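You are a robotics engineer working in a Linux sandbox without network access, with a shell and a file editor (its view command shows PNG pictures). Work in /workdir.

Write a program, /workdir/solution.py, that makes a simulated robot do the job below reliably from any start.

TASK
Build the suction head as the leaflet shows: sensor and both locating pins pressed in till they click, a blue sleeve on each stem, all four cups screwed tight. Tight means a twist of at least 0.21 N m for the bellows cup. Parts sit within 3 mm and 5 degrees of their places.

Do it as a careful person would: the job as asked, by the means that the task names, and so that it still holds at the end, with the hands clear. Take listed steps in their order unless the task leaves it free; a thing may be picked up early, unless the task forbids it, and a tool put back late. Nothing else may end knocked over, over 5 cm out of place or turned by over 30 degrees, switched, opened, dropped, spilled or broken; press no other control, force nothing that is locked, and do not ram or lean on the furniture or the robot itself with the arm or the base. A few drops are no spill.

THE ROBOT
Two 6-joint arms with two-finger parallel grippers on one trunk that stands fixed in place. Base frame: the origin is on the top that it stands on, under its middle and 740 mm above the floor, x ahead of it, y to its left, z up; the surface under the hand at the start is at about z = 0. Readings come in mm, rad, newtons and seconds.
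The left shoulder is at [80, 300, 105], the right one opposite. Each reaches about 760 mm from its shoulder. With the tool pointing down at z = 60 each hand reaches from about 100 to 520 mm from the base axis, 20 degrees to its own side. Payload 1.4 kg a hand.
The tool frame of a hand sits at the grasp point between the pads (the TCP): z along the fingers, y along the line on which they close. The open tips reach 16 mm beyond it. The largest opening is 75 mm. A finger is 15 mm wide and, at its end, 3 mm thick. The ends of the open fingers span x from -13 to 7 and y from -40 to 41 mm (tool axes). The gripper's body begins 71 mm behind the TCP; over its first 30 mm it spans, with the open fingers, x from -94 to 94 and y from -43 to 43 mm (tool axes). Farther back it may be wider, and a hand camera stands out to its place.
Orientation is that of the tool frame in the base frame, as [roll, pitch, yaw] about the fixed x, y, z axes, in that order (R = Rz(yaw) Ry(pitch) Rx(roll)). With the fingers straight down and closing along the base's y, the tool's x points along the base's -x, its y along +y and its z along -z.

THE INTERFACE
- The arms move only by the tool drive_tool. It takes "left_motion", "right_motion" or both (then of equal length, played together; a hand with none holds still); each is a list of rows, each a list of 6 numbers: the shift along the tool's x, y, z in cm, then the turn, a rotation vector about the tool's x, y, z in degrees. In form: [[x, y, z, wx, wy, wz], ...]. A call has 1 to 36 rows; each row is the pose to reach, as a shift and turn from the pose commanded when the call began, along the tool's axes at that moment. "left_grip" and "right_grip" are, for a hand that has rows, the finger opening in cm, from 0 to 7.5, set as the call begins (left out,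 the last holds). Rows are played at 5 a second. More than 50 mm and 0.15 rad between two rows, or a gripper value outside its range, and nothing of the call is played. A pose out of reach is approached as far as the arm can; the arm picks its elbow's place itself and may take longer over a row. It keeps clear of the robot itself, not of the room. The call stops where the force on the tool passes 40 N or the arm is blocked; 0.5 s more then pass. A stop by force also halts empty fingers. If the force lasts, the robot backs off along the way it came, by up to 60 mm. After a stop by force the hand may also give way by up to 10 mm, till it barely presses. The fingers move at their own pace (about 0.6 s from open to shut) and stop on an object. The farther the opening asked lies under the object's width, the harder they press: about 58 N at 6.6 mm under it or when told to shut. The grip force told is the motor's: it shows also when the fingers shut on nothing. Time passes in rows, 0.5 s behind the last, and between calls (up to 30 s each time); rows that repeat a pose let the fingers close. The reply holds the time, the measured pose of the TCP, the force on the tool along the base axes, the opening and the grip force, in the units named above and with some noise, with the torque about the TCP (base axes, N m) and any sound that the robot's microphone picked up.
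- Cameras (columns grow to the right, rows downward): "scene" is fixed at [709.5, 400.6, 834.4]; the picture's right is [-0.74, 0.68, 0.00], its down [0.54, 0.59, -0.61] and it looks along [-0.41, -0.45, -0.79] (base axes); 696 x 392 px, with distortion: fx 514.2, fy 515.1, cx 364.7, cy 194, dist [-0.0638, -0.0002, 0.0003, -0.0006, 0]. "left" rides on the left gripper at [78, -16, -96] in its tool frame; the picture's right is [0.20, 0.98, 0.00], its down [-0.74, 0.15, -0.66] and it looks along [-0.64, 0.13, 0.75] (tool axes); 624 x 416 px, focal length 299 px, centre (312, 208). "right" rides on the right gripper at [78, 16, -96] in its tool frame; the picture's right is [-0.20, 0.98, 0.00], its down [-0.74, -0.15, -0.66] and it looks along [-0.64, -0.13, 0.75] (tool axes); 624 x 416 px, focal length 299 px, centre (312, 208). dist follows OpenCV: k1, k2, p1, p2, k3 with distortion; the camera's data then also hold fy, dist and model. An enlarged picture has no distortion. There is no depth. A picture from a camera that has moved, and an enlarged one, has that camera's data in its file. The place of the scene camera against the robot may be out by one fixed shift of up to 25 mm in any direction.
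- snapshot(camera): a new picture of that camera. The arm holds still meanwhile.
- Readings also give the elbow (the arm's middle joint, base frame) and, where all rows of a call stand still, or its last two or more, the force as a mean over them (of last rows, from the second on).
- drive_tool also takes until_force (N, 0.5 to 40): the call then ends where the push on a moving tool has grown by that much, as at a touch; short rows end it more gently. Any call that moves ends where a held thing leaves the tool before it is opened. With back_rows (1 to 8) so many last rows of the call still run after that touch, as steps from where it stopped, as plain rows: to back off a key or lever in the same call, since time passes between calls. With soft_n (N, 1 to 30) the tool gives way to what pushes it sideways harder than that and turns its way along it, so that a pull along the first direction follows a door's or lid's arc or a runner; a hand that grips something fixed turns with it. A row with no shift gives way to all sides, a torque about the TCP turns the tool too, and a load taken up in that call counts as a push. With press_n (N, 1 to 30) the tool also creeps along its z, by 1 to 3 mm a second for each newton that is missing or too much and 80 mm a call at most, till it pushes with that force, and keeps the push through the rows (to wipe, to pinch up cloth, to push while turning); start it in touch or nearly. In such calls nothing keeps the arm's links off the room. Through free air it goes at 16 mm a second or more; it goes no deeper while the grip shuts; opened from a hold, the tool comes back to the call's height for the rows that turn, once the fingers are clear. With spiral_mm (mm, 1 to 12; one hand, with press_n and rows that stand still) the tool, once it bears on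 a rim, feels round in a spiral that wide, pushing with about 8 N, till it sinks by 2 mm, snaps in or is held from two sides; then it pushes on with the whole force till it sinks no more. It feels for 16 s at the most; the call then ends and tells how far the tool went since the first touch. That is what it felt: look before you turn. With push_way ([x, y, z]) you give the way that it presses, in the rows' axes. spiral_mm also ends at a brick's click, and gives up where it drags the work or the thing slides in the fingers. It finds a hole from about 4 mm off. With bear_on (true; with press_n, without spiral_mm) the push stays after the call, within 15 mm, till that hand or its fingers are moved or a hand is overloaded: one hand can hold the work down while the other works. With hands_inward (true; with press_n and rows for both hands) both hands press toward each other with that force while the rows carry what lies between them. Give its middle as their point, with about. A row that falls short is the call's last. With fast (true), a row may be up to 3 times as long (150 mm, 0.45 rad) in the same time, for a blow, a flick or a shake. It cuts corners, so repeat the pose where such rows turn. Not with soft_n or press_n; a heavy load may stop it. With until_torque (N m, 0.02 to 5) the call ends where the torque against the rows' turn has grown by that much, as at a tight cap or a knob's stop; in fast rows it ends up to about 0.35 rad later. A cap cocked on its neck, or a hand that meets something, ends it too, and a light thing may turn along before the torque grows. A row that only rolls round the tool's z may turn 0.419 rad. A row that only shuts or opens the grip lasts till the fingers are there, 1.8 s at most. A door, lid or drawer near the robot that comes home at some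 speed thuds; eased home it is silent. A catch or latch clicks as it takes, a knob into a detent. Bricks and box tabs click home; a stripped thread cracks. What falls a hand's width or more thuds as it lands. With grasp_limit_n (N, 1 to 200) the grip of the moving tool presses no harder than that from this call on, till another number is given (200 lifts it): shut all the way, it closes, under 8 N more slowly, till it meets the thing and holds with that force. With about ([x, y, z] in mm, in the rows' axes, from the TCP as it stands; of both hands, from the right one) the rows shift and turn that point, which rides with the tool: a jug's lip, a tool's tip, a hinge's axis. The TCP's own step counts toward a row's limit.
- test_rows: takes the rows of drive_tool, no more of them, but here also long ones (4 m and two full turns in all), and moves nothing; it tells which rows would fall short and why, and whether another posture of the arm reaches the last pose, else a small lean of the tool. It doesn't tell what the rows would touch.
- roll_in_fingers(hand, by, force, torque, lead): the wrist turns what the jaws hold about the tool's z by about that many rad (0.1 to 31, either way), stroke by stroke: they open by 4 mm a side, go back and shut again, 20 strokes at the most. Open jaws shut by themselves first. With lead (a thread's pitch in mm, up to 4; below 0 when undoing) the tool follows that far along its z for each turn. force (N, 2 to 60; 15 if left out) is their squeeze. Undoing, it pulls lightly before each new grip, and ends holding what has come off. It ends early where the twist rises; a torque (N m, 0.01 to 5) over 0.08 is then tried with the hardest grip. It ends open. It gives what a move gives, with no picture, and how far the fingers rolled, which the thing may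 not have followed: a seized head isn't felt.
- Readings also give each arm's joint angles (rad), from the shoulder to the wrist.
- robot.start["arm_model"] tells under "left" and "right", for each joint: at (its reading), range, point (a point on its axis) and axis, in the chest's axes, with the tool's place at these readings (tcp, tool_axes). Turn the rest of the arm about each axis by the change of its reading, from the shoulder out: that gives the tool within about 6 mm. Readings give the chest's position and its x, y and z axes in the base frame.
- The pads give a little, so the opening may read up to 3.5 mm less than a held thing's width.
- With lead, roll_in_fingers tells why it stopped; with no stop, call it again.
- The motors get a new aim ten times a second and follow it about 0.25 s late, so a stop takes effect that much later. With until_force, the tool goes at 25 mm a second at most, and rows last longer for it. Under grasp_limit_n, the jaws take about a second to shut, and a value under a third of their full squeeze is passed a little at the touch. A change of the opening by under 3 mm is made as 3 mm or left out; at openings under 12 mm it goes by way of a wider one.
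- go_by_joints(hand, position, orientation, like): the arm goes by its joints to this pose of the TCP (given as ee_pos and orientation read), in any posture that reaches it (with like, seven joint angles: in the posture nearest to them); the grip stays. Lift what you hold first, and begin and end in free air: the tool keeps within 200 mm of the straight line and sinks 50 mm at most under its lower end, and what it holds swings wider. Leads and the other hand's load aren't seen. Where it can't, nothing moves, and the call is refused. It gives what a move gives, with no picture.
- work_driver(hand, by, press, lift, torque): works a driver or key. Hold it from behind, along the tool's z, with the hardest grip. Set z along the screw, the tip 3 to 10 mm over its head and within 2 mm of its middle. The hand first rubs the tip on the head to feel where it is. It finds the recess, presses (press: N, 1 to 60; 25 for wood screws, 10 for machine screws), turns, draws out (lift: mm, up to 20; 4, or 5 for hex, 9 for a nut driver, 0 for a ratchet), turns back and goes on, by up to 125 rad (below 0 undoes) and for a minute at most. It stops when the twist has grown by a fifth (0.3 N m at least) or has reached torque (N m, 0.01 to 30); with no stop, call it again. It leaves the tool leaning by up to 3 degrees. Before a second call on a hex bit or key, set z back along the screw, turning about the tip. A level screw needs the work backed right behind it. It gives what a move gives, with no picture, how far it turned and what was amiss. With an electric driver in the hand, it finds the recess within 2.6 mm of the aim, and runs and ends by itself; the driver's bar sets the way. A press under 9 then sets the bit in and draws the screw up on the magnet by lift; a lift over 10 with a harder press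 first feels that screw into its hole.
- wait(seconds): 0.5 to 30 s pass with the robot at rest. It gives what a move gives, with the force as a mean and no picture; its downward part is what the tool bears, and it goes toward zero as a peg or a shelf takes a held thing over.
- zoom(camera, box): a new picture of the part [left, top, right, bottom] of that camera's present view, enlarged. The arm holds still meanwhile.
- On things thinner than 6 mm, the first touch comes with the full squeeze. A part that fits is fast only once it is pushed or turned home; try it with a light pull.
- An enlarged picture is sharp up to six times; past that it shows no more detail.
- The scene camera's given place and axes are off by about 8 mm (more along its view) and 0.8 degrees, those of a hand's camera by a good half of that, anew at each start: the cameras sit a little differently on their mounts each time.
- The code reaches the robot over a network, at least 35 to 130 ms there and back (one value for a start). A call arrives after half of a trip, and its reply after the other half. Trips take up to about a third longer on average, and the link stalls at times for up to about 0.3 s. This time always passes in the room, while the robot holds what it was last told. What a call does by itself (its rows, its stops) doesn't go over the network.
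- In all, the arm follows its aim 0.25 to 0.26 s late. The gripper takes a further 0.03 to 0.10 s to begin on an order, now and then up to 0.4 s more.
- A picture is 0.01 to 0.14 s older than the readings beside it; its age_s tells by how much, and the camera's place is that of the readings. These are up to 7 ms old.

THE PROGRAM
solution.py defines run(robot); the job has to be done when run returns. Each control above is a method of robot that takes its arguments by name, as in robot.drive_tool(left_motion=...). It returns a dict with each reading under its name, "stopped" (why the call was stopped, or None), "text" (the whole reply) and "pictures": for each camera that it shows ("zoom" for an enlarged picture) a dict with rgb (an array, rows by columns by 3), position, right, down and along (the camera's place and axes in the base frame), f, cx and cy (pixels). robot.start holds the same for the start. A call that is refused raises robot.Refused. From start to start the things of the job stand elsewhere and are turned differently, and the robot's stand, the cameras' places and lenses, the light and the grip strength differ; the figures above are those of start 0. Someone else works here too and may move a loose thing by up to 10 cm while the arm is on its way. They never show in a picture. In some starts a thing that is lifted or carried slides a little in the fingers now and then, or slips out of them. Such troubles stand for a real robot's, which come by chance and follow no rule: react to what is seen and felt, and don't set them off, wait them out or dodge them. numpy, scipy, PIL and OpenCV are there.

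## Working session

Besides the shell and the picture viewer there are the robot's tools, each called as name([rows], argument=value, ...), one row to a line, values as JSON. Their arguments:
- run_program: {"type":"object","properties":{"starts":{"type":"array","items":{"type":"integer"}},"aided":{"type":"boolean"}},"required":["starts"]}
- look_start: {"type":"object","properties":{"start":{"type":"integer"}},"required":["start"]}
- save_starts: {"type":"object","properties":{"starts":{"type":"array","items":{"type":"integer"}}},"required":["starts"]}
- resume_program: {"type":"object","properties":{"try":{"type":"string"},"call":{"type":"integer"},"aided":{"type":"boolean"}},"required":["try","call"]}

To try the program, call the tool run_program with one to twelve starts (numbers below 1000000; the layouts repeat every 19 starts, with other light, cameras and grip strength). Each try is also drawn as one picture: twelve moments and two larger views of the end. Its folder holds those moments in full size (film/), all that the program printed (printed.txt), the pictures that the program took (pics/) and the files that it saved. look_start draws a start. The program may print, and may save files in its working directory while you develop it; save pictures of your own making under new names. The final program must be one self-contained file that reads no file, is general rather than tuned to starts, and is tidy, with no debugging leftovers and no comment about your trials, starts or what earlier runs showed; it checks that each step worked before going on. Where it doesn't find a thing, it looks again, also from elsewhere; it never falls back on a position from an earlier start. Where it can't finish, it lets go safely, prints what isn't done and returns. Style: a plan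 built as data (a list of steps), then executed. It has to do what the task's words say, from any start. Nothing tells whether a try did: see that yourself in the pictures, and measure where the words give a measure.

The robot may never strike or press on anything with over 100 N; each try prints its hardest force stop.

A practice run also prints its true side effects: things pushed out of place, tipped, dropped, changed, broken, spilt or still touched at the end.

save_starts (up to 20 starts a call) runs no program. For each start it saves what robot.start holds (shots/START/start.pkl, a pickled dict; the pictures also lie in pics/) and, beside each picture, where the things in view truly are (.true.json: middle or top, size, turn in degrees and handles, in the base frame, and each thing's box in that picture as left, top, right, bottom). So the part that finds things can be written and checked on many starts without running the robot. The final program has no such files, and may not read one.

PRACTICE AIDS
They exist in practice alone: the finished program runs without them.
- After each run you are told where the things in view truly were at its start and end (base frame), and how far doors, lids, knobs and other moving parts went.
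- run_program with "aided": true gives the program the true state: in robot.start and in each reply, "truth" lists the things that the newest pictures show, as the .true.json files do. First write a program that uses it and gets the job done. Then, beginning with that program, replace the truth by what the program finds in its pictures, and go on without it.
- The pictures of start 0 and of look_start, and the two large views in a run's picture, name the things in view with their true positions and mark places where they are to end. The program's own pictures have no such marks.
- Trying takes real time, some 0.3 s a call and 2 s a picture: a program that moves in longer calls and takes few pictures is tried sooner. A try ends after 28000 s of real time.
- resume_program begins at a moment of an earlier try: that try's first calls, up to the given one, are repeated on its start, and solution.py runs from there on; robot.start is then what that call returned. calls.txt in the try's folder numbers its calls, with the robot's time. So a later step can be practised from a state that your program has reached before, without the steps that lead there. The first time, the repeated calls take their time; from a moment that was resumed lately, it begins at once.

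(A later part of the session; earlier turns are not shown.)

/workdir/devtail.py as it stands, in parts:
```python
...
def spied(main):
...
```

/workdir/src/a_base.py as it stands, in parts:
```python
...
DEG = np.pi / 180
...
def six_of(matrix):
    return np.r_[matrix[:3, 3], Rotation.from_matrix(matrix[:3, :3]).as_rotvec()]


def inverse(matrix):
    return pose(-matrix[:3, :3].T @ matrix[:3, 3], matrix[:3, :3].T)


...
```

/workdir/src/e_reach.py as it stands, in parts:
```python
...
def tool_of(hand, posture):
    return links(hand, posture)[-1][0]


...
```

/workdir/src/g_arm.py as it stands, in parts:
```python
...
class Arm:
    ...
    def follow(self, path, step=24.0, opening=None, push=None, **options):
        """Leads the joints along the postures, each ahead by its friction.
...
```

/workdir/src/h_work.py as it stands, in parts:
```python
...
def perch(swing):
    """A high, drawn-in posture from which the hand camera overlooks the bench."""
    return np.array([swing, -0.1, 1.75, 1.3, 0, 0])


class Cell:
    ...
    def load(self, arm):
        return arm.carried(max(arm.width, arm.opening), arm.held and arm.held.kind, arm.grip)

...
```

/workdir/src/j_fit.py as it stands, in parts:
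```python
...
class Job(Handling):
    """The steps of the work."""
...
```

```bash
cd /workdir && cat src/b_shapes.py src/d_vision.py
```

```text
# ---------------------------------------------------------------- shapes

def ring(radius, height, spacing, centre=(0, 0)):
    """Points and tangents of a level circle."""
    count = max(12, int(2 * np.pi * radius / spacing))
    angle = np.arange(count) * 2 * np.pi / count
    c, s = np.cos(angle), np.sin(angle)
    return (np.c_[centre[0] + radius * c, centre[1] + radius * s, np.full(count, height)],
            np.c_[-s, c, np.zeros(count)])


def line(start, end, spacing):
    """Points and tangents of a straight edge."""
    start, end = np.asarray(start, float), np.asarray(end, float)
    count = max(2, int(norm(end - start) / spacing))
    share = (np.arange(count)[:, None] + 0.5) / count
    return start + share * (end - start), np.tile(unit(end - start), (count, 1))


def joined(edges):
    return np.vstack([e[0] for e in edges]), np.vstack([e[1] for e in edges])


class Turned:
    """A turned part: its outline is (radius, height) pairs from the foot upward."""

    def __init__(self, outline, rings, flanks):
        self.outline = np.array(outline, float)
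        self.rings, self.flanks = rings, flanks
        self.radius, self.height = self.outline.max(0)

    def edges(self, eye, spacing=1.5):
        """The rims and flanks that show from the eye, in the part's own frame."""
        found = [ring(r, h, spacing) for r, h in self.rings]
        for index in self.flanks:
            (r0, h0), (r1, h1) = self.outline[index:index + 2]
            cosine = (r0 + (r1 - r0) / (h1 - h0) * (eye[2] - h0)) / max(norm(eye[:2]), 1e-6)
            for side in (-1, 1) if abs(cosine) < 1 else ():
                out = turn("z", bearing(eye) + side * np.arccos(cosine))[:, 0]
                found.append(line(out * r0 + UP * h0, out * r1 + UP * h1, spacing))
        points, tangents = joined(found)
        shown = ~self.hides(points, eye, -0.12)
        return points[shown], tangents[shown]

    def hides(self, points, eye, margin):
        """Which points the part, grown by the margin, covers as seen from the eye."""
        rays = unit(eye - points)
        middle = np.sum((UP * self.height / 2 - points) * rays, 1)
        span = np.hypot(self.radius, self.height / 2) + margin
        hidden = norm(points + middle[:, None] * rays - UP * self.height / 2) < span
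        along = np.maximum(middle[hidden, None] + np.linspace(-span, span, 64), 0.6)
        walk = points[hidden, None] + along[..., None] * rays[hidden, None]
        level = walk[..., 2]
        wall = np.interp(level, self.outline[:, 1], self.outline[:, 0]) + margin
        inside = (norm(walk[..., :2]) < wall) & (level > -margin) & (level < self.height + margin)
        hidden[hidden] = inside.any(1)
        return hidden

    def hull(self, low=0.0, high=99.0):
        """Points on the surface between two heights."""
        return np.vstack([ring(r, h, 3)[0] for r, h in self.outline if low <= h <= high])


class Slab:
    """A flat block with holes; its frame lies in the middle of its top."""

    def __init__(self, half_length, half_width, thickness, holes):
        self.half = np.array([half_length, half_width])
        self.thickness, self.holes = thickness, holes
        self.corners = np.array([(1, 1, 0), (-1, 1, 0), (-1, -1, 0), (1, -1, 0)]) * [*self.half, 0]

    def edges(self, eye, spacing=3.0):
        found = [ring(radius, 0, spacing / 2, centre) for centre, radius in self.holes]
        for start, end in zip(self.corners, np.roll(self.corners, -1, 0)):
            outside = (eye - start) @ unit(np.cross(end - start, UP))
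            face = outside * self.thickness / eye[2]
            if face > 0:
                found.append(line(start - UP * self.thickness, end - UP * self.thickness, spacing))
            if face <= 0 or face > 2.5:
                found.append(line(start, end, spacing))
        return joined(found)

    def hides(self, points, eye, margin):
        rays = eye - points
        low, high = np.r_[-self.half, -self.thickness] - margin, np.r_[self.half, 0] + margin
        with np.errstate(divide="ignore", invalid="ignore"):
            a, b = (low - points) / rays, (high - points) / rays
        return np.maximum(np.minimum(a, b).max(1), 0) < np.maximum(a, b).min(1)

    def hull(self):
        return np.vstack([self.corners, self.corners - UP * self.thickness])


class Group:
    """Shapes at fixed poses in one frame; they hide each other, as do the screens."""

    def __init__(self, members, screens=()):
        self.members, self.screens = list(members), list(screens)

    def edges(self, eye):
        found = []
        for index, (shape, place) in enumerate(self.members):
            points, tangents = shape.edges(apply(inverse(place), eye))
            points, tangents = apply(place, points), tangents @ place[:3, :3].T
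            others = [m for k, m in enumerate(self.members) if k != index and isinstance(m[0], Turned)]
            for other, at in others + self.screens:
                back = inverse(at)
                shown = ~other.hides(apply(back, points), apply(back, eye), 0.8)
                points, tangents = points[shown], tangents[shown]
            found.append((points, tangents))
        return joined(found)


# ---------------------------------------------------------------- pictures

class View:
    """One picture with its camera's data. Points are in the camera's frame unless named as room points."""

    def __init__(self, picture):
        self.rgb = np.ascontiguousarray(picture["rgb"][..., :3])
        self.f, self.centre = picture["f"], np.array([picture["cx"], picture["cy"]]) - 0.5
        if picture.get("dist") is not None:
            lens = np.array([[self.f, 0, self.centre[0]],
                             [0, picture.get("fy", self.f), self.centre[1]], [0, 0, 1]])
            ideal = np.array([[self.f, 0, self.centre[0]], [0, self.f, self.centre[1]], [0, 0, 1]])
            self.rgb = cv2.undistort(self.rgb, lens, np.array(picture["dist"], float), None, ideal)
        u, _, v = np.linalg.svd(np.array([picture["right"], picture["down"], picture["along"]]).T)
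        self.told = self.camera = pose(picture["position"], u @ v)
        self.size = np.array(self.rgb.shape[1::-1])
        self.smooth = cv2.GaussianBlur(self.rgb.astype(np.float32), (0, 0), 0.9)
        self.slopes = None
        self.blocked = np.zeros(self.rgb.shape[:2], np.uint8)

    def ratio(self, upper, lower):
        """The logarithm of one colour channel over another."""
        return np.log((self.smooth[..., upper] + 8) / (self.smooth[..., lower] + 8))

    def orange(self):
        return np.clip((self.ratio(0, 2) - 0.35) / 0.5, 0, 1)

    def coarse(self, feature, shrink):
        """A smaller view that shows a feature, 0 to 1, in place of the colours."""
        size = tuple(int(v) for v in self.size // shrink)
        crop = (slice(size[1] * shrink), slice(size[0] * shrink))
        grey = cv2.resize(np.float32(feature[crop]) * 40, size, interpolation=cv2.INTER_AREA)
        cx, cy = (self.centre + 0.5) / shrink
        right, down, along, position = self.told[:3].T
        view = View(dict(rgb=np.dstack([grey] * 3), f=self.f / shrink, cx=cx, cy=cy,
                         right=right, down=down, along=along, position=position))
        view.blocked = cv2.dilate(cv2.resize(self.blocked[crop], size), np.ones((3, 3), np.uint8))
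        return view

    def pixels(self, points):
        return points[..., :2] / np.maximum(points[..., 2:], 1.0) * self.f + self.centre

    def local(self, room_points):
        return apply(inverse(self.camera), room_points)

    def sample(self, image, pixels):
        table = np.ascontiguousarray(pixels, np.float32).reshape(len(pixels), -1, 2)
        found = np.concatenate([cv2.remap(image, table[k:k + 30000], None, cv2.INTER_LINEAR,
                                          borderMode=cv2.BORDER_REPLICATE) for k in range(0, len(table), 30000)])
        return found.reshape(pixels.shape[:-1] + image.shape[2:])

    def read(self, feature, room_points):
        """The feature at the room points; 0 where they are out of view."""
        seen = self.local(room_points)
        pixels = self.pixels(seen)
        inside = ((pixels > 1) & (pixels < self.size - 2)).all(-1) & (seen[..., 2] > 40)
        return self.sample(np.float32(feature), pixels) * inside

    def is_open(self, pixels):
        """Which pixels lie in the picture and not on the robot."""
        inside = ((pixels > 3) & (pixels < self.size - 4)).all(-1)
        cell = np.clip(pixels, 0, self.size - 1).astype(int)
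        return inside & (self.blocked[cell[..., 1], cell[..., 0]] == 0)

    def block(self, room_points, grow=2.0):
        """Marks what the hull of the points covers, grown by some pixels, as hidden."""
        seen = self.local(room_points)
        if seen[:, 2].max() > 1:
            corners = cv2.convexHull(np.clip(self.pixels(seen) * 16, -2e5, 2e5).astype(np.int32))
            cv2.fillConvexPoly(self.blocked, corners, 1, shift=4)
            cv2.polylines(self.blocked, [corners], True, 1, max(1, int(2 * grow)), shift=4)

    def block_balls(self, balls, grow):
        for centre, radius in zip(self.local(balls[:, :3]), balls[:, 3] + grow):
            pixel = self.pixels(centre)
            if centre[2] > radius and np.abs(pixel).max() < 3000:
                cv2.circle(self.blocked, (int(pixel[0]), int(pixel[1])), int(self.f * radius / centre[2]), 1, -1)

    def outline(self, place, points, tangents):
        """Pixels and normals of a shape's edges, and which of them can be seen."""
        seen = apply(place, points)
        pixels = self.pixels(seen)
        along = unit(self.pixels(apply(place, points + 0.1 * tangents)) - pixels)
        return pixels, np.c_[-along[:, 1], along[:, 0]], self.is_open(pixels) & (seen[:, 2] > 15)

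    def edge_score(self, pixels, normals):
        """How plainly the picture shows edges with these normals at these pixels, 0 to 1."""
        if self.slopes is None:
            soft = cv2.GaussianBlur(self.smooth, (0, 0), 0.9)
            du, dv = (cv2.Sobel(soft, cv2.CV_32F, *order) / 8 for order in ((1, 0), (0, 1)))
            self.slopes = np.dstack([(du * du).sum(2), (du * dv).sum(2), (dv * dv).sum(2)])
        uu, uv, vv = np.moveaxis(self.sample(self.slopes, pixels), -1, 0)
        a, b = normals.T
        across = np.sqrt(np.maximum(a * a * uu + 2 * a * b * uv + b * b * vv, 0))
        along = np.sqrt(np.maximum(uu + vv - across ** 2, 0))
        return np.maximum(across - 1.5 * along, 0) / (across + 2.5)

    def nearest_edges(self, pixels, normals, reach):
        """Offsets along the normals to the colour edges within reach, and their strengths."""
        steps = np.arange(-reach - 1, reach + 1.01, 0.5)
        across = pixels[:, None] + steps[:, None] * normals[:, None]
        sideways = np.c_[normals[:, 1], -normals[:, 0]][:, None]
        colour = sum(self.sample(self.smooth, across + k * sideways) for k in (-1.2, 0, 1.2)) / 3
        slope, steps = norm(colour[:, 2:] - colour[:, :-2]), steps[1:-1]
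        peak = np.zeros(slope.shape, bool)
        peak[:, 1:-1] = (slope[:, 1:-1] >= slope[:, 2:]) & (slope[:, 1:-1] > slope[:, :-2])
        merit = peak * np.sqrt(slope) * np.exp(-0.5 * (steps / (0.7 * reach)) ** 2)
        best, row = np.clip(merit.argmax(1), 1, len(steps) - 2), np.arange(len(pixels))
        before, top, after = slope[row, best - 1], slope[row, best], slope[row, best + 1]
        fine = np.clip(0.25 * (before - after) / np.minimum(before - 2 * top + after, -1e-6), -0.5, 0.5)
        return steps[best] + fine, top * peak[row, best]


@dataclass
class Fit:
    x: np.ndarray
    place: np.ndarray
    share: float
    count: int
    information: np.ndarray


def fit_edges(views, shape, place_of, x, prior, spread, reaches=(5, 3, 2, 1.5), shows=None):
    """Moves a shape until its edges lie on those of the pictures, all taken from one place.

    place_of(x) is the shape's pose in the camera's frame; x is expected at prior +- spread.
    """
    x, stiffness = np.array(x, float), np.diag(1 / np.square(spread))
    for reach in reaches:
        place = place_of(x)
        points, tangents = shape.edges(inverse(place)[:3, 3])
        if shows is not None:
            shown = shows(apply(place, points))
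            points, tangents = points[shown], tangents[shown]
        rows, gaps, strengths = [np.zeros((0, len(x)))], [[]], [[]]
        for view in views:
            pixels, normals, shown = view.outline(place, points, tangents)
            if shown.any():
                gap, strength = view.nearest_edges(pixels[shown], normals[shown], reach)
                slope = jacobian(lambda y: view.pixels(apply(place_of(y), points[shown])), x)[1]
                rows.append(np.einsum("ni,nik->nk", normals[shown], slope))
                gaps.append(gap)
                strengths.append(strength)
        rows, gaps, strengths = np.vstack(rows), np.concatenate(gaps), np.concatenate(strengths)
        trust = strengths ** 2 / (strengths ** 2 + 3.0 ** 2)
        step = np.zeros(len(x))
        for scale in (1.0, 0.6, 0.4, 0.3, 0.3):
            weight = trust / (1 + ((gaps - rows @ step) / (scale * reach)) ** 2) ** 2 / 0.6 ** 2
            information = rows.T @ (weight[:, None] * rows)
            step = np.linalg.solve(information + stiffness, rows.T @ (weight * gaps) + stiffness @ (prior - x))
        x += step
    met = (np.abs(gaps - rows @ step) < 0.8) & (strengths > 1.5)
    return Fit(x, place_of(x), met.sum() / max(len(met), 1), int(met.sum()), information)


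def grid(*spans):
    """All combinations of steps; a span is (half range, step), or 0 for none."""
    steps = [np.arange(-int(s[0] / s[1]), int(s[0] / s[1]) + 1) * s[1] if s else [0.0] for s in spans]
    return np.stack(np.meshgrid(*steps), -1).reshape(-1, len(spans))


def find_edges(views, shape, place_of, prior, spread, trials, reaches=(4, 3, 2, 1.5), shows=None, keep=3):
    """Like fit_edges, but begins at the most promising of many trial offsets from the prior."""
    view, prior, place = views[0], np.array(prior, float), place_of(np.array(prior, float))
    points, tangents = shape.edges(inverse(place)[:3, 3])
    _, normals, shown = view.outline(place, points, tangents)
    if shows is not None:
        shown &= shows(apply(place, points))
    chosen = np.flatnonzero(shown)[::1 + shown.sum() // 250]
    starts = [prior]
    if len(chosen) > 10:
        pixels, slope = jacobian(lambda x: view.pixels(apply(place_of(x), points[chosen])), prior)
        moved = pixels + np.einsum("nik,tk->tni", slope, trials)
        score = view.edge_score(moved, normals[chosen]).mean(1)
        score -= 0.003 * np.sum((trials / spread) ** 2, 1)
        starts = []
        while len(starts) < keep and score.max() > -1:
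            best = score.argmax()
            starts.append(prior + trials[best])
            score[np.abs(moved[:, ::8] - moved[best, ::8]).max((1, 2)) < 4] = -9
    fits = [fit_edges(views, shape, place_of, x, prior, spread, reaches, shows) for x in starts]
    return max(fits, key=lambda f: f.share - 0.003 * np.sum(((f.x - prior) / spread) ** 2))
```

```bash
cd /workdir && cat devtail.py dv.py build.py ed.py replay.py calls.py show.py dev.py; ls runs/014_start0 runs/014_start2 | head -40; tail -5 runs/014_start0/calls.txt; cat runs/014_start0/printed.txt
```

```text
import time,pickle,traceback
np.set_printoptions(precision=2, suppress=True, linewidth=200)
DUMP={};LOG=[];SHOWN=[0];QUIET=[False];CALLS=[0]
def log(*a,show=None):
    s=' '.join(f'{x:.2f}' if isinstance(x,(float,np.floating)) else str(x) for x in a)
    if show is not None:
        views,shape,fit=show;SHOWN[0]+=1;s+=f' #{SHOWN[0]}';ims=[]
        for v in views:
            im=cv2.resize((255*(v.rgb/255.)**.7).astype(np.uint8),None,fx=1.5,fy=1.5,interpolation=cv2.INTER_CUBIC)
            P,T=shape.edges(inverse(fit.place)[:3,3]);px,n,ok=v.outline(fit.place,P,T)
            for u,k in zip((px+.5)*1.5-.5,ok):
                if abs(u).max()<5000: cv2.circle(im,(int(u[0]*16),int(u[1]*16)),8,(0,255,0) if k else (255,0,0),-1,cv2.LINE_AA,4)
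            ims.append(im)
        cv2.imwrite(f'f{SHOWN[0]:03}.jpg',np.hstack(ims)[...,::-1],[1,85])
    LOG.append(f'[{CALLS[0]}] '+s)
    if not QUIET[0] or s.startswith(('SETBACK','lost','!')): print(s[:150])
class Spy:
    def __init__(s,r): s.r=r;s.start=r.start;s.Refused=r.Refused;s.rec=[]
    def __getattr__(s,n):
        def f(**k):
            CALLS[0]+=1;o=getattr(s.r,n)(**k);s.rec.append((n,k,o));return o
        return f
def spied(main):
    def run(robot):
        spy=Spy(robot);t0=time.process_time()
        try: main(spy)
        except Exception: print(traceback.format_exc()[-900:]);LOG.append(traceback.format_exc())
        print('cpu',round(time.process_time()-t0),'calls',CALLS[0])
        open('log.txt','w').write('\n'.join(LOG));pickle.dump((robot.start,spy.rec),open('rec.pkl','wb'));pickle.dump(DUMP,open('dump.pkl','wb'))
    return run
run=spied(run)
QUIET[0]=True
import glob,sys
src=''.join(open(f).read() for f in sorted(glob.glob('/workdir/src/*.py')))
if sys.argv[1:]==['final']: src=''.join(l for l in src.splitlines(True) if '#DEV' not in l)
else: src+=open('/workdir/devtail.py').read()+''.join(open(f).read() for f in sys.argv[1:])
open('/workdir/solution.py','w').write(src)
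def sub(p,*pairs):
    p='/workdir/src/'+p;s=open(p).read()
    for a,b in zip(pairs[::2],pairs[1::2]):
        assert s.count(a)==1,(p,s.count(a),a)
        s=s.replace(a,b)
    open(p,'w').write(s)
import pickle,sys,os,types,numpy as np
class Halt(BaseException): pass
def replay(run,upto):
    """state of the run's own program just before call upto+1; returns (namespace, job, records)"""
    st,rec=pickle.load(open(f'/workdir/runs/{run}/rec.pkl','rb'));G={'__name__':'sol'}
    exec(open(f'/workdir/runs/{run}/solution.py').read().split('\nimport time,pickle')[0],G);G['log']=lambda *a,**k:None;G['DUMP']={}
    box={}
    class R:
        start=st;n=0
        class Refused(Exception):pass
        def __getattr__(s,name):
            def f(**k):
                if s.n>=upto: raise Halt
                assert rec[s.n][0]==name,(s.n,name,rec[s.n][0]);s.n+=1;return rec[s.n-1][2]
            return f
    J=G['Job'];i=J.__init__
    def init(s,r): box['job']=s;i(s,r)
    J.__init__=init
    try:G['run'](R())
    except Halt:pass
    np.set_printoptions(precision=2,suppress=True,linewidth=200)
    return G,box['job'],rec
import sys,pickle
exec(open('/workdir/dev.py').read())
st,rec=pickle.load(open(f'/workdir/runs/{sys.argv[1]}/rec.pkl','rb'))
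for i in range(int(sys.argv[2]),int(sys.argv[3])+1):
    n,k,o=rec[i-1]
    if n=='drive_tool':
        h='left' if 'left_motion' in k else 'right';q=posture_of(h,tp(o,h))
        print(i,len(k[h+'_motion']),k.get(h+'_grip',''),np.array(k[h+'_motion'][-1]).round(1),'->',np.array(o[h+'_ee_pos']),q,np.array(o[h+'_contact_force']),o[h+'_width'],(o['stopped'] or '')[:70],o['text'].partition('heard')[2][:30].split('\n')[0])
import sys,cv2,numpy as np
# show.py RUN n1 n2 ... -> v/a.png (each overlay scaled to width W)
run=sys.argv[1];W=1100;ims=[]
for n in sys.argv[2:]:
    im=cv2.imread(f'/workdir/runs/{run}/f{int(n):03}.jpg');s=W/1872;im=cv2.resize(im,None,fx=s,fy=s,interpolation=cv2.INTER_AREA)
    c=np.zeros((im.shape[0],W,3),np.uint8);c[:,:im.shape[1]]=im[:,:W];cv2.putText(c,n,(5,20),0,.7,(255,0,255),2);ims.append(c)
cv2.imwrite('/workdir/v/a.png',np.vstack(ims))
import glob,pickle,json,sys
for f in sorted(glob.glob('/workdir/src/*.py')): exec(compile(open(f).read(),f,'exec'),globals())
from mont import mont
DUMP={}
def log(*a,show=None): pass
np.set_printoptions(precision=2, suppress=True, linewidth=200)
def load(run): return {e['tag']:e for e in pickle.load(open(f'/workdir/runs/{run}/log.pkl','rb'))}
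def overlay(view,items,sc=2,gamma=.7,crop=None):
    im=cv2.resize((255*(view.rgb/255.)**gamma).astype(np.uint8),None,fx=sc,fy=sc,interpolation=cv2.INTER_CUBIC);allp=[]
    for shape,place in items:
        P,T=shape.edges(inverse(place)[:3,3]);px,n,ok=view.outline(place,P,T);allp.append(px[ok])
        for u,k in zip((px+.5)*sc-.5,ok):
            if abs(u).max()<5000: cv2.circle(im,(int(u[0]*16),int(u[1]*16)),10,(0,255,0) if k else (255,0,0),-1,cv2.LINE_AA,4)
    if crop:
        a=np.vstack(allp);c=((a.min(0)+a.max(0))/2*sc).astype(int) if len(a) else np.array([0,0]);im=cv2.getRectSubPix(im,(crop,crop),(float(c[0]),float(c[1])))
    return im
def tp(r,h): return pose(r[h+'_ee_pos'],Rotation.from_euler('xyz',r[h+'_orientation']).as_matrix())
def block(v,M,w):
    for hl in Fingers(w).hulls(): v.block(apply(v.camera@inverse(M),hl),2*v.f/299)
def dimfit(items,D,make,free,iters=4,sc=.7):
    # items: dicts views, place_of, x, prior, spread, shows ; make(D)->shape ; finite differences need equal point counts, so use curve distance
    from scipy.spatial import cKDTree
    D=np.array(D,float);free=list(free)
    for it in range(iters):
        H=np.zeros((len(free),)*2);g=np.zeros(len(free));shares=[]
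        for I in items:
            mk=I.get('make',make)
            f=fit_edges(I['views'],mk(D),I['place_of'],I['x'],I['prior'],I['spread'],(4,3,2) if it<2 else (2.5,2),I.get('shows'));I['x']=f.x;I['fit']=f;shares.append(f.share)
            eye=inverse(f.place)[:3,3];P,T=mk(D).edges(eye)
            if I.get('shows'): k=I['shows'](apply(f.place,P));P,T=P[k],T[k]
            dP=[]
            for j in free:
                D2=D.copy();D2[j]+=1e-3;Q,_=mk(D2).edges(eye);d,i=cKDTree(Q).query(P);dP.append(np.where(d[:,None]<.01,(Q[i]-P)/1e-3,0))
            A=[];b=[];w=[]
            for v in I['views']:
                px,n,ok=v.outline(f.place,P,T)
                if not ok.any():continue
                gap,st=v.nearest_edges(px[ok],n[ok],(4 if it<2 else 2)*(1.5 if v.f>400 else 1))
                Jx=np.einsum('ni,nik->nk',n[ok],jacobian(lambda y:v.pixels(apply(I['place_of'](y),P[ok])),f.x)[1])
                Jd=np.stack([((v.pixels(apply(f.place,P[ok]+1e-3*d[ok]))-px[ok])*n[ok]).sum(1)/1e-3 for d in dP],1)
                A.append(np.c_[Jd,Jx]);b.append(gap);w.append(st**2/(st**2+9)/(1+(gap/(sc*(3 if it<2 else 1.3)))**2)**2/.36)
            A,b,w=np.vstack(A),np.concatenate(b),np.concatenate(w);n=len(free)
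            HH=A.T@(w[:,None]*A);gg=A.T@(w*b);S=np.diag(1/np.square(I['spread']));HH[n:,n:]+=S;gg[n:]+=S@(I['prior']-f.x)
            K=HH[:n,n:]@np.linalg.inv(HH[n:,n:]);H+=HH[:n,:n]-K@HH[n:,:n];g+=gg[:n]-K@gg[n:]
        D[free]+=np.linalg.solve(H+np.eye(len(free)),g)
    print('dims',D,'sd',np.sqrt(np.diag(np.linalg.inv(H+np.eye(len(free))))),'shares',np.round(shares,2));return D
runs/014_start0:
calls.txt
f001.jpg
f002.jpg
f003.jpg
f004.jpg
f005.jpg
f006.jpg
f007.jpg
f008.jpg
f009.jpg
f010.jpg
f011.jpg
f012.jpg
f013.jpg
f014.jpg
f015.jpg
f016.jpg
f017.jpg
f018.jpg
f019.jpg
f020.jpg
f021.jpg
f022.jpg
f023.jpg
f024.jpg
f025.jpg
f026.jpg
f027.jpg
f028.jpg
f029.jpg
f030.jpg
f031.jpg
f032.jpg
f033.jpg
f034.jpg
f035.jpg
f036.jpg
f037.jpg
f038.jpg
142 201.2 s snapshot
143 207.2 s drive_tool
144 209.4 s drive_tool
145 209.4 s snapshot
146 209.5 s zoom
```

```bash
cd /workdir && ls -la runs/014_start0 | grep -v 'f0' ; ls -la runs/014_start0/f0* | tail -5; ls runs/014_start0/pics | tail; tail -30 runs/014_start0/calls.txt; ls runs; free -m
```

```text
total 6032
drwxr-xr-x  4 agent agent    4096 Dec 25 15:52 .
drwxr-xr-x 22 agent agent    4096 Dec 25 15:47 ..
-rw-r--r--  1 agent agent    2967 Jan  1  1970 calls.txt
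drwxr-xr-x  2 agent agent    4096 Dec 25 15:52 film
-rw-r--r--  1 agent agent 1355266 Jan  1  1970 film.png
drwxr-xr-x  2 agent agent    4096 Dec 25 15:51 pics
-rw-r--r--  1 agent agent       0 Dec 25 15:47 printed.txt
-rw-r--r--  1 agent agent   93410 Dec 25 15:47 solution.py
-rw-r--r-- 1 agent agent 102702 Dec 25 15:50 runs/014_start0/f041.jpg
-rw-r--r-- 1 agent agent 101199 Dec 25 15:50 runs/014_start0/f042.jpg
-rw-r--r-- 1 agent agent 103002 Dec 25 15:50 runs/014_start0/f043.jpg
-rw-r--r-- 1 agent agent 101028 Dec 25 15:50 runs/014_start0/f044.jpg
-rw-r--r-- 1 agent agent 102745 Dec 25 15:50 runs/014_start0/f045.jpg
160_right.json
160_right.png
164_scene.json
164_scene.png
165_left.json
165_left.png
168_right.json
168_right.png
169_zoom.json
169_zoom.png
117 163.7 s drive_tool
118 163.8 s snapshot
119 163.8 s zoom
120 166.0 s drive_tool
121 167.6 s drive_tool
122 167.6 s snapshot
123 167.7 s zoom
124 169.4 s drive_tool
125 171.4 s drive_tool
126 172.8 s drive_tool
127 173.9 s drive_tool
128 175.0 s drive_tool
129 176.0 s drive_tool
130 177.3 s drive_tool
131 180.1 s drive_tool
132 180.1 s snapshot
133 186.5 s drive_tool
134 186.5 s snapshot
135 186.8 s snapshot
136 190.2 s drive_tool
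137 190.3 s snapshot
138 190.5 s snapshot
139 195.3 s drive_tool
140 200.9 s drive_tool
141 200.9 s snapshot
142 201.2 s snapshot
143 207.2 s drive_tool
144 209.4 s drive_tool
145 209.4 s snapshot
146 209.5 s zoom
002_start7
003_start1
004_start1
005_start9
006_start1
007_start1
007_start17
007_start4
007_start7
009_start1
010_start1
011_start1
012_start1
013_start1
013_start2
013_start3
014_start0
014_start2
014_start3
014_start5
               total        used        free      shared  buff/cache   available
Mem:            3984         341        3336          13         531        3643
Swap:              0           0           0
```

```bash
cd /workdir && grep -n -B8 -A2 'SETBACK' runs/014_start2/log.txt | cut -c1-200 | head -120
```

```text
266-[467]   poised [2.61 1.35 4.69]
267-[471]   part cup [ 62.17 -70.55  -0.51] [-0.26 -0.02 -0.79] 0.66 270 #122
268-[471]   poised [ 2.69 -0.04  3.46]
269-[475]   part cup [ 61.91 -70.56  -0.79] [ 0.08  0.23 -0.78] 0.63 259 #123
270-[475]   poised [2.42 0.03 4.69]
271-[479]   part cup [ 61.99 -70.33  -0.78] [ 0.36 -0.15 -0.63] 0.64 265 #124
272-[479]   poised [2.08 0.04 1.77]
273-[480]   down [ 2.08 -0.06 40.17] [ 0.1 -0.8 -0.2]
274:[480] SETBACK cup (68, -36) the fingers do not get down round the cup
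275-[482] cup right [ 574. -404.    0.] lean 20 heading -11 cost 6.95
276-[487]   part cup [ 573.8  -403.74    0.  ] [-1.   -1.76  2.26] 0.71 306 #125
--
305-[561]   snug 46.72 49.61 0.42 [ 4.1 -1.1  2.7] 
306-[562]   snug 42.72 46.14 0.53 [ 3.9 -0.6  2.2] 
307-[564] tight 962 lean 0 idle 0.04
308-[566] cup right [ 62. -70.  -1.] lean 0 heading 17 cost 8.05
309-[569]   part cup [ 62.35 -70.48  -0.63] [-0.52  0.01 -0.38] 0.62 249 #136
310-[573]   part cup [ 61.83 -70.46  -0.38] [ 0.16  0.   -0.51] 0.64 265 #137
311-[573]   poised [-0.1   0.11  2.26]
312-[574]   down [ 0.13 -0.79 30.43] [ 0.4 -0.3  1. ]
313:[574] SETBACK cup (68, 36) the fingers do not get down round the cup
314-[576] cup right [ 62. -70.  -1.] lean 0 heading 18 cost 11.09
315-[580]   part cup [ 61.99 -70.46  -0.51] [ 0.09 -0.48 -0.41] 0.67 265 #138
316-[584]   part cup [ 62.08 -70.94  -0.41] [-0.13  0.51 -0.66] 0.69 286 #139
317-[584]   poised [ 0.68 -0.83 -1.25]
318-[585]   down [ 0.68 -0.93 37.15] [-1.1  0.   0.6]
319:[585] SETBACK cup (68, 36) the fingers do not get down round the cup
320-[587] cup right [ 62. -70.  -1.] lean 0 heading 18 cost 14.10
321-[591]   part cup [ 61.95 -70.43  -0.66] [ 0.2  -0.83 -0.33] 0.67 267 #140
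322-[595]   part cup [ 62.15 -71.26  -0.33] [ 0.46  0.84 -1.07] 0.50 205 #141
323:[595] SETBACK cup (68, 36) the cup is no longer under the fingers
324-[597] cup right [ 62. -71.  -0.] lean 0 heading 17 cost 17.02
325-[601]   part cup [ 62.15 -71.26  -0.33] [ 0.07  0.44 -0.29] 0.64 254 #142
326-[605]   part cup [ 62.22 -70.82  -0.29] [-0.03  0.36 -0.54] 0.67 276 #143
327-[605]   poised [ 0.28 -0.18  2.19]
328-[606]   down [-0.1   0.   40.27] [0.8 1.  0.5]
329:[606] SETBACK cup (68, 36) the fingers do not get down round the cup
330-[608] cup right [ 62. -70.  -1.] lean 0 heading 17 cost 20.07
331-[612]   part cup [ 62.2  -70.46  -0.54] [-0.52 -0.37 -0.11] 0.62 249 #144
332-[616]   part cup [ 61.68 -70.83  -0.11] [ 1.27  0.49 -0.56] 0.63 259 #145
333-[616]   poised [-0.49  0.71  1.58]
334-[617]   down [ 0.46 -1.33 17.78] [0.3 0.5 0.6]
335:[617] SETBACK cup (68, 36) the fingers do not get down round the cup
336-[619] cup right [ 63. -70.  -1.] lean 0 heading 17 cost 22.99
337-[623]   part cup [ 62.95 -70.34  -0.56] [-0.87 -0.4   0.1 ] 0.65 263 #146
338-[627]   part cup [ 62.08 -70.74   0.1 ] [-0.06  0.35 -0.51] 0.64 266 #147
339-[627]   poised [ 0.83 -0.23  1.77]
340-[628]   down [ 0.84 -0.03 40.06] [-0.6  0.2 -0.5]
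341:[628] SETBACK cup (68, 36) the fingers do not get down round the cup
```

```bash
cd /workdir && cat > q1.py <<'E'
import sys,pickle
st,rec=pickle.load(open(f'/workdir/runs/{sys.argv[1]}/rec.pkl','rb'))
for i in sys.argv[2:]:
    n,k,o=rec[int(i)-1]
    print(i,n,{a:(b if not a.endswith('motion') else (len(b),b[-1])) for a,b in k.items()});print(o['text'][:1500])
E
python q1.py 014_start2 480 574; grep -n -B4 'SETBACK' runs/014_start3/log.txt | cut -c1-200 | head -70
```

```text
480 drive_tool {'right_motion': (15, [0.4498, -0.0645, 3.9878, -0.0928, 0.4616, 0.6627])}
t: 833.2
left_ee_pos: [298.1, 256.9, 169.6]
left_orientation: [3.136, 0.225, 2.972]
left_contact_force: [0.4, -0.9, -0.6]
left_wrist_torque: [-0.01, 0.02, 0.0]
left_width: 75.1
left_grip_force: 0.0
left_joint angles: [0.183, -0.138, 0.0, 1.759, 1.295, 1.58, 0.014]
left_elbow: [44.0, 302.9, 367.0]
right_ee_pos: [61.5, -50.9, 62.4]
right_orientation: [3.094, 0.054, -2.784]
right_contact_force: [0.1, -0.8, -0.2]
right_wrist_torque: [0.01, -0.02, 0.02]
right_width: 45.2
right_grip_force: 0.0
right_joint angles: [1.426, -0.045, 0.0, 2.115, 1.005, 1.595, 1.066]
right_elbow: [61.0, -292.1, 369.1]
right hand out of reach, approached as far as the arm can: row 1 (row 1: the arm would meet the robot's body; short by 3.0 mm and 0.0 rad)
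right joints allow a turn about the tool's z of: [0.349, 0.0]
chest position: [0.0, 0.2, 105.0]
chest axes: [[1.0, 0.0, 0.0], [0.0, 1.0, 0.0], [0.0, 0.0, 1.0]]
574 drive_tool {'right_motion': (15, [0.3328, -0.3724, 4.5062, 1.4129, 0.7866, -0.0284])}
t: 1048.3
left_ee_pos: [297.9, 256.8, 169.5]
left_orientation: [3.136, 0.225, 2.972]
left_contact_force: [0.6, -0.7, -0.6]
left_wrist_torque: [0.0, -0.02, -0.01]
left_width: 75.1
left_grip_force: 0.0
left_joint angles: [0.183, -0.14, 0.0, 1.761, 1.295, 1.58, 0.014]
left_elbow: [43.8, 303.3, 365.9]
right_ee_pos: [59.0, -51.4, 52.6]
right_orientation: [3.094, 0.042, -2.782]
right_contact_force: [0.4, -0.3, 1.0]
right_wrist_torque: [-0.01, -0.03, -0.05]
right_width: 39.7
right_grip_force: 0.1
right_joint angles: [1.429, -0.033, 0.0, 2.143, 0.97, 1.585, 1.068]
right_elbow: [61.9, -289.0, 369.1]
right hand out of reach, approached as far as the arm can: row 4 (row 4: the arm would meet the robot's body; short by 4.0 mm and 0.0 rad)
right joints allow a turn about the tool's z of: [0.349, 0.0]
chest position: [0.0, 0.2, 105.0]
chest axes: [[1.0, 0.0, 0.0], [0.0, 1.0, 0.0], [0.0, 0.0, 1.0]]
147-[222]   lowered 27 0.00 [ 0.42 -0.12 -9.91] [ 0.15 -1.28] [1.  0.  9.7] 
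148-[223]   lowered 30 1 [ -0.16   0.   -30.1 ] [ 0.14 -1.22] [ 0.  -0.4  0.7] 
149-[227] sleeve right [182.  66.   0.] lean 0 heading 120 cost 2.76
150-[231]   part sleeve [181.72  65.78   0.  ] [  1.99 -14.05  -0.42] 0.78 160 #79
151:[231] SETBACK sleeve (68, -36) the way to the sleeve's place is not free
--
305-[557]   part cup [  61.72 -144.22    0.  ] [-10.18   1.72   0.44] 0.67 254 #140
306-[561]   part cup [  51.54 -142.49    0.44] [0.1  0.08 0.5 ] 0.69 284 #141
307-[561]   poised [-0.64  0.99 -2.52]
308-[562]   down [-0.38 -1.24 29.36] [ 0.5 -2.6  0.2]
309:[562] SETBACK cup (68, 36) the fingers do not get down round the cup
--
313-[572]   poised [2.92 0.71 1.36]
314-[576]   part cup [  51.82 -142.34    0.29] [-0.09 -0.35  0.83] 0.67 274 #144
315-[576]   poised [ 1.2   0.82 -2.53]
316-[577]   down [-0.95 -1.53 25.82] [-0.1 -0.2  0.3]
317:[577] SETBACK cup (68, 36) the fingers do not get down round the cup
--
319-[583]   part cup [  51.73 -142.69    0.83] [ 0.28 -0.08  0.61] 0.61 241 #145
320-[587]   part cup [  52.01 -142.76    0.61] [-0.41  0.43  0.21] 0.69 280 #146
321-[587]   poised [1.08 0.35 0.31]
322-[588]   down [-0.68 -0.16 22.1 ] [-0.4  1.8  0.4]
323:[588] SETBACK cup (68, 36) the fingers do not get down round the cup
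324-[590] cup left [-187.   36.    0.] lean 0 heading -133 cost 4.47
325:[591] SETBACK cup (68, 36) the left arm finds no free way
326-[593] cup left [-187.   36.    0.] lean 0 heading -133 cost 7.47
327:[593] SETBACK cup (68, 36) the left arm finds no free way
328-[595] cup left [-187.   36.    0.] lean 0 heading -133 cost 10.47
329:[595] SETBACK cup (68, 36) the left arm finds no free way
```

```bash
cd /workdir && python q1.py 014_start3 562 | grep -v left_; sed -n 300,310p runs/014_start3/log.txt; cat > q2.py <<'E'
import sys,pickle,glob,re,collections
for f in sorted(glob.glob('/workdir/runs/01[34]*/rec.pkl')):
    st,rec=pickle.load(open(f,'rb'))
    for i,(n,k,o) in enumerate(rec):
        for l in o['text'].split('\n'):
            if not re.match(r'(t|left_\w+|right_\w+|left_joint angles|right_joint angles|chest position|chest axes):',l) and 'joints allow' not in l and n=='drive_tool' and 'heard' not in l and 'torque' not in l: print(f[14:25],i+1,l[:170])
E
python q2.py | head -60
```

```text
t: 1125.8
left hand out of reach, approached as far as the arm can: row 4 (row 4: the arm would meet the robot's body; short by 4.0 mm and 0.0 rad)
right_ee_pos: [290.4, -256.0, 165.1]
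right_orientation: [-3.119, 0.176, -2.859]
right_contact_force: [0.6, 0.4, 0.4]
right_wrist_torque: [-0.02, 0.02, -0.03]
right_width: 29.4
right_grip_force: 0.1
right_joint angles: [0.209, -0.127, 0.0, 1.77, 1.321, 1.581, -0.073]
right_elbow: [47.0, -302.9, 367.0]
left joints allow a turn about the tool's z of: [0.0, -0.873]
chest position: [0.2, -0.0, 104.7]
chest axes: [[1.0, 0.0, 0.0], [0.0, 1.0, 0.0], [0.0, 0.0, 1.0]]
[548]   snug 122.36 126.17 0.46 [-1.9  2.5 -0.9] 
[549]   snug 118.36 122.73 0.44 [-2.7  1.1  0.2] 
[550]   snug 114.36 119.63 0.56 [-1.3  0.8  0.1] 
[552] tight 968 lean 0 idle 0.04
[554] cup left [  62. -144.    0.] lean 0 heading -18 cost 4.64
[557]   part cup [  61.72 -144.22    0.  ] [-10.18   1.72   0.44] 0.67 254 #140
[561]   part cup [  51.54 -142.49    0.44] [0.1  0.08 0.5 ] 0.69 284 #141
[561]   poised [-0.64  0.99 -2.52]
[562]   down [-0.38 -1.24 29.36] [ 0.5 -2.6  0.2]
[562] SETBACK cup (68, 36) the fingers do not get down round the cup
[564] cup left [  52. -142.    1.] lean 0 heading -7 cost 7.64
013_start1/ 7 right hand out of reach, approached as far as the arm can: row 17 (row 17: joint 4 at its end (1 is at the shoulder); short by 3.0 mm and 0.035 rad)
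013_start1/ 34 left_mean force: [-0.42, 0.16, -0.14]
013_start1/ 34 right_mean force: [1.79, -0.74, 0.84]
013_start1/ 54 left_mean force: [-0.51, 0.07, -0.06]
013_start1/ 54 right_mean force: [-0.37, -0.11, 1.27]
013_start1/ 74 left_mean force: [-0.49, -0.02, -0.12]
013_start1/ 74 right_mean force: [-0.88, 0.39, 0.34]
013_start1/ 98 left_mean force: [-0.16, 0.08, -0.02]
013_start1/ 98 right_mean force: [-0.19, -0.36, 0.32]
013_start1/ 115 left_mean force: [-0.14, 0.01, -0.15]
013_start1/ 115 right_mean force: [-1.06, -0.52, 2.05]
013_start1/ 146 left_mean force: [-0.36, 0.0, 0.27]
013_start1/ 146 right_mean force: [0.7, -0.44, 0.93]
013_start1/ 166 left_mean force: [0.03, 0.06, -0.11]
013_start1/ 166 right_mean force: [-1.56, 1.15, 0.05]
013_start1/ 191 left_mean force: [-0.16, -0.16, -0.08]
013_start1/ 191 right_mean force: [-0.52, -0.6, 0.37]
013_start1/ 203 left_mean force: [0.12, -0.08, -0.16]
013_start1/ 203 right_mean force: [0.34, 0.01, 0.8]
013_start1/ 234 left_mean force: [0.04, -0.15, 0.01]
013_start1/ 234 right_mean force: [-0.34, -0.04, 1.06]
013_start1/ 246 left_mean force: [-0.22, -0.08, 0.16]
013_start1/ 246 right_mean force: [0.63, -0.2, 0.09]
013_start1/ 263 left_mean force: [-0.16, -0.02, 0.05]
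013_start1/ 263 right_mean force: [-0.57, -0.15, 0.56]
013_start1/ 279 left_mean force: [-0.14, 0.29, -0.38]
013_start1/ 279 right_mean force: [-0.75, 0.37, 1.9]
013_start1/ 296 left_mean force: [-0.05, 0.05, -0.07]
013_start1/ 296 right_mean force: [-0.16, -0.38, 0.52]
013_start1/ 316 left_mean force: [0.25, -0.13, -0.19]
013_start1/ 316 right_mean force: [-0.14, -0.81, 1.41]
013_start1/ 336 left_mean force: [-0.21, -0.03, -0.19]
013_start1/ 336 right_mean force: [0.83, -0.24, 0.47]
013_start1/ 345 left_mean force: [-0.06, 0.03, -0.1]
013_start1/ 345 right_mean force: [-0.31, 0.16, 1.55]
013_start1/ 348 left_mean force: [-0.08, -0.12, 0.21]
013_start1/ 348 right_mean force: [0.72, 0.16, 0.29]
013_start1/ 350 left_mean force: [0.3, -0.31, 0.09]
013_start1/ 350 right_mean force: [1.27, 0.71, 1.21]
013_start1/ 353 left_mean force: [-0.04, -0.13, -0.04]
013_start1/ 353 right_mean force: [0.78, -0.39, 0.48]
013_start1/ 355 left_mean force: [0.15, -0.12, 0.05]
013_start1/ 355 right_mean force: [1.12, 0.65, 0.73]
013_start1/ 358 left_mean force: [0.01, -0.02, 0.05]
013_start1/ 358 right_mean force: [1.28, -0.28, 0.86]
013_start1/ 360 left_mean force: [0.01, 0.07, 0.13]
013_start1/ 360 right_mean force: [1.74, 0.8, 0.99]
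013_start1/ 363 left_mean force: [0.09, -0.02, 0.06]
013_start1/ 363 right_mean force: [0.89, -0.28, 0.3]
013_start1/ 365 left_mean force: [-0.21, 0.07, 0.02]
013_start1/ 365 right_mean force: [1.2, 0.48, 0.65]
013_start1/ 368 left_mean force: [-0.03, 0.26, -0.17]
013_start1/ 368 right_mean force: [0.52, -0.82, -0.47]
013_start1/ 370 left_mean force: [0.02, 0.22, 0.08]
013_start1/ 370 right_mean force: [0.8, 0.46, 1.25]
013_start1/ 373 left_mean force: [-0.34, 0.03, -0.17]
013_start1/ 373 right_mean force: [1.52, -0.19, 0.75]
013_start1/ 375 left_mean force: [0.19, 0.13, 0.06]
013_start1/ 375 right_mean force: [0.87, 0.7, 0.26]
013_start1/ 381 left_mean force: [-0.26, -0.07, 0.01]Traceback (most recent call last):
  File "/workdir/q2.py", line 6, in <module>
    if not re.match(r'(t|left_\w+|right_\w+|left_joint angles|right_joint angles|chest position|chest axes):',l) and 'joints allow' not in l and n=='drive_tool' and 'heard' not in l and 'torque' not in l: print(f[14:25],i+1,l[:170])
                                                                                                                                                                                                             ~~~~~^^^^^^^^^^^^^^^^^^^^^^
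BrokenPipeError: [Errno 32] Broken pipe
```

View /workdir/runs/014_start3/film.png

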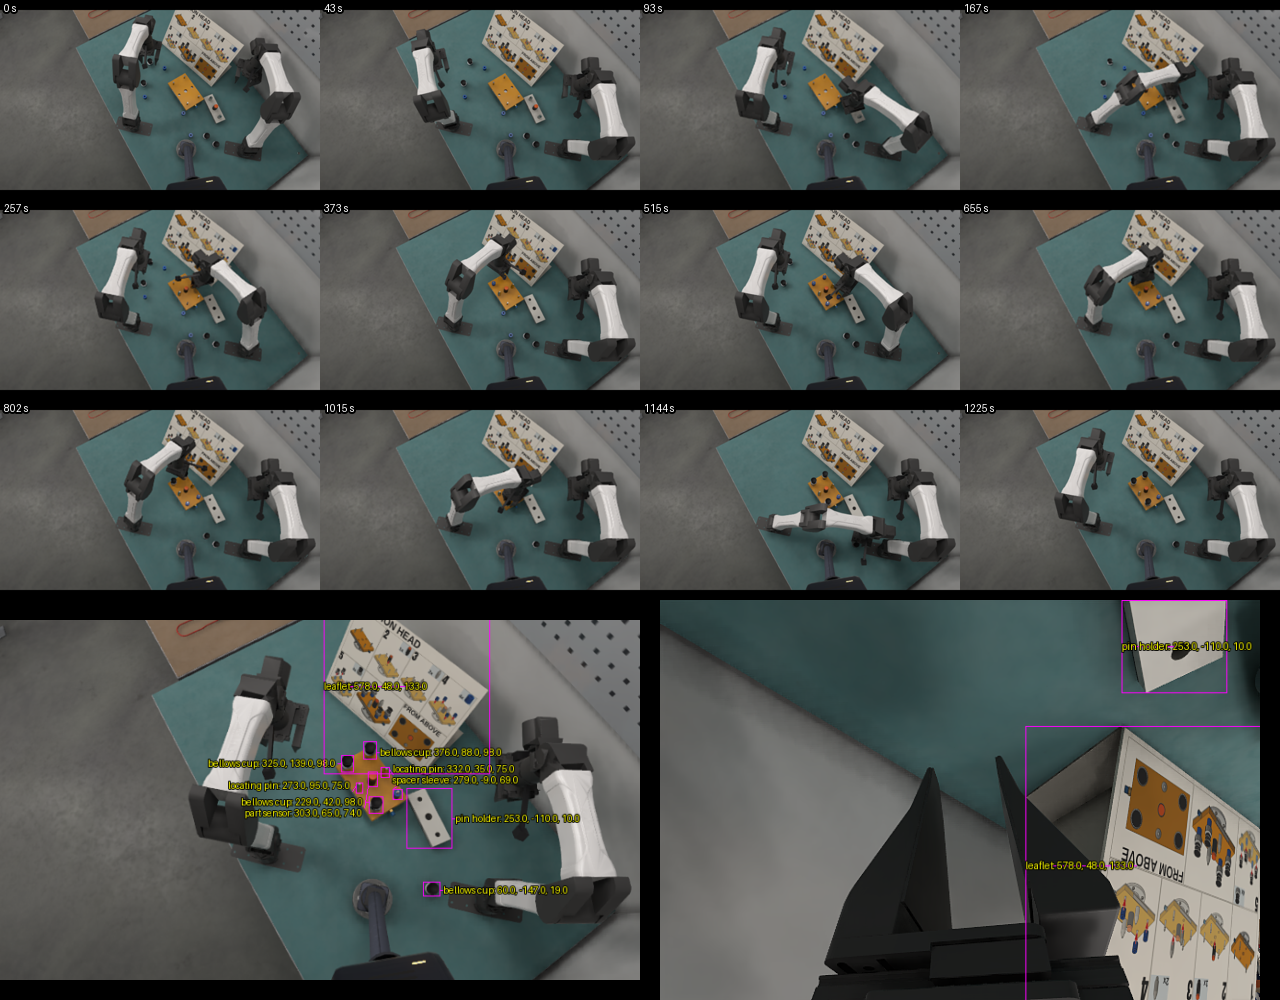

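```bash
cd /workdir && cat > e5.py <<'E'
def main(robot):
    job=Job(robot);arm=job.arms[1]
    arm.follow([perch(0.3)])
    def test(arm,qs):
        back=inverse(tool_of(arm.hand,arm.aim))
        rows=[six_of(back@tool_of(arm.hand,q))/np.repeat([10,DEG],3) for q in qs]
        return robot.test_rows(**{arm.hand+'_motion':np.round(rows,4).tolist()})
    q1=np.array([1.429,-0.033,2.143,0.97,0.0,1.068]);
    for dq in ([0,0,0,0,0,0],[0.0,0.1,0.05,-0.15,0,0],[0.4,0,0,0,0,0]):
        qs=[perch(0.8),perch(1.2)]+list(np.linspace(q1-[0.2,0,0.2,-.2,0,0],q1+dq,8))
        t=time.time();o=test(arm,qs);print(o.keys() if dq[0]==0.4 else '',o['text'],time.time()-t)
run=spied(main)
E
python build.py e5.py
```

```text
(no output)
```

run_program(starts=[2])

```text
start 2: the program ran to its end; ended at 6 s after 4 calls; force stops 0; side effects: none; picture: runs/015_start2/film.png
truly, at the start (base frame, mm): spacer sleeve middle [222.0, -119.0, 11.0], turned -46.0 degrees; spacer sleeve middle [286.0, -8.0, 11.0], turned -46.0 degrees; spacer sleeve middle [368.0, -359.0, 11.0], turned -51.0 degrees; spacer sleeve middle [434.0, -344.0, 11.0], turned -47.0 degrees; bellows cup middle [200.0, 16.0, 19.0], turned -150.0 degrees; bellows cup middle [415.0, -467.0, 19.0], turned -100.0 degrees; bellows cup middle [570.0, -404.0, 19.0], turned -159.0 degrees; locating pin middle [490.0, -239.0, 37.0], turned -133.0 degrees; locating pin middle [570.0, -313.0, 37.0], turned -133.0 degrees; part sensor middle [530.0, -276.0, 36.0], turned -133.0 degrees; leaflet middle [490.0, 12.0, 133.0], turned -49.0 degrees
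truly, at the end (base frame, mm): spacer sleeve middle [222.0, -119.0, 11.0], turned -46.0 degrees; spacer sleeve middle [286.0, -8.0, 11.0], turned -46.0 degrees; spacer sleeve middle [368.0, -359.0, 11.0], turned -51.0 degrees; spacer sleeve middle [434.0, -344.0, 11.0], turned -47.0 degrees; bellows cup middle [65.0, -66.0, 19.0], turned -127.0 degrees; bellows cup middle [200.0, 16.0, 19.0], turned -150.0 degrees; bellows cup middle [415.0, -467.0, 19.0], turned -100.0 degrees; bellows cup middle [570.0, -404.0, 19.0], turned -159.0 degrees; locating pin middle [490.0, -239.0, 37.0], turned -133.0 degrees; locating pin middle [570.0, -313.0, 37.0], turned -133.0 degrees; part sensor middle [530.0, -276.0, 36.0], turned -133.0 degrees; pin holder middle [530.0, -276.0, 10.0], turned -43.0 degrees; leaflet middle [490.0, 12.0, 133.0], turned -49.0 degrees
 every row is in reach 0.6825804710388184
 every row is in reach 0.15714740753173828
dict_keys(['stopped', 'text', 'right hand would fall short', 'pictures']) right hand would fall short: row 8, 9, 10 (row 8: the arm would meet the robot's body; short by 7.0 mm and 0.035 rad; no clear posture reaches the last pose from here) 0.184157133102417
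cpu 0 calls 4
```

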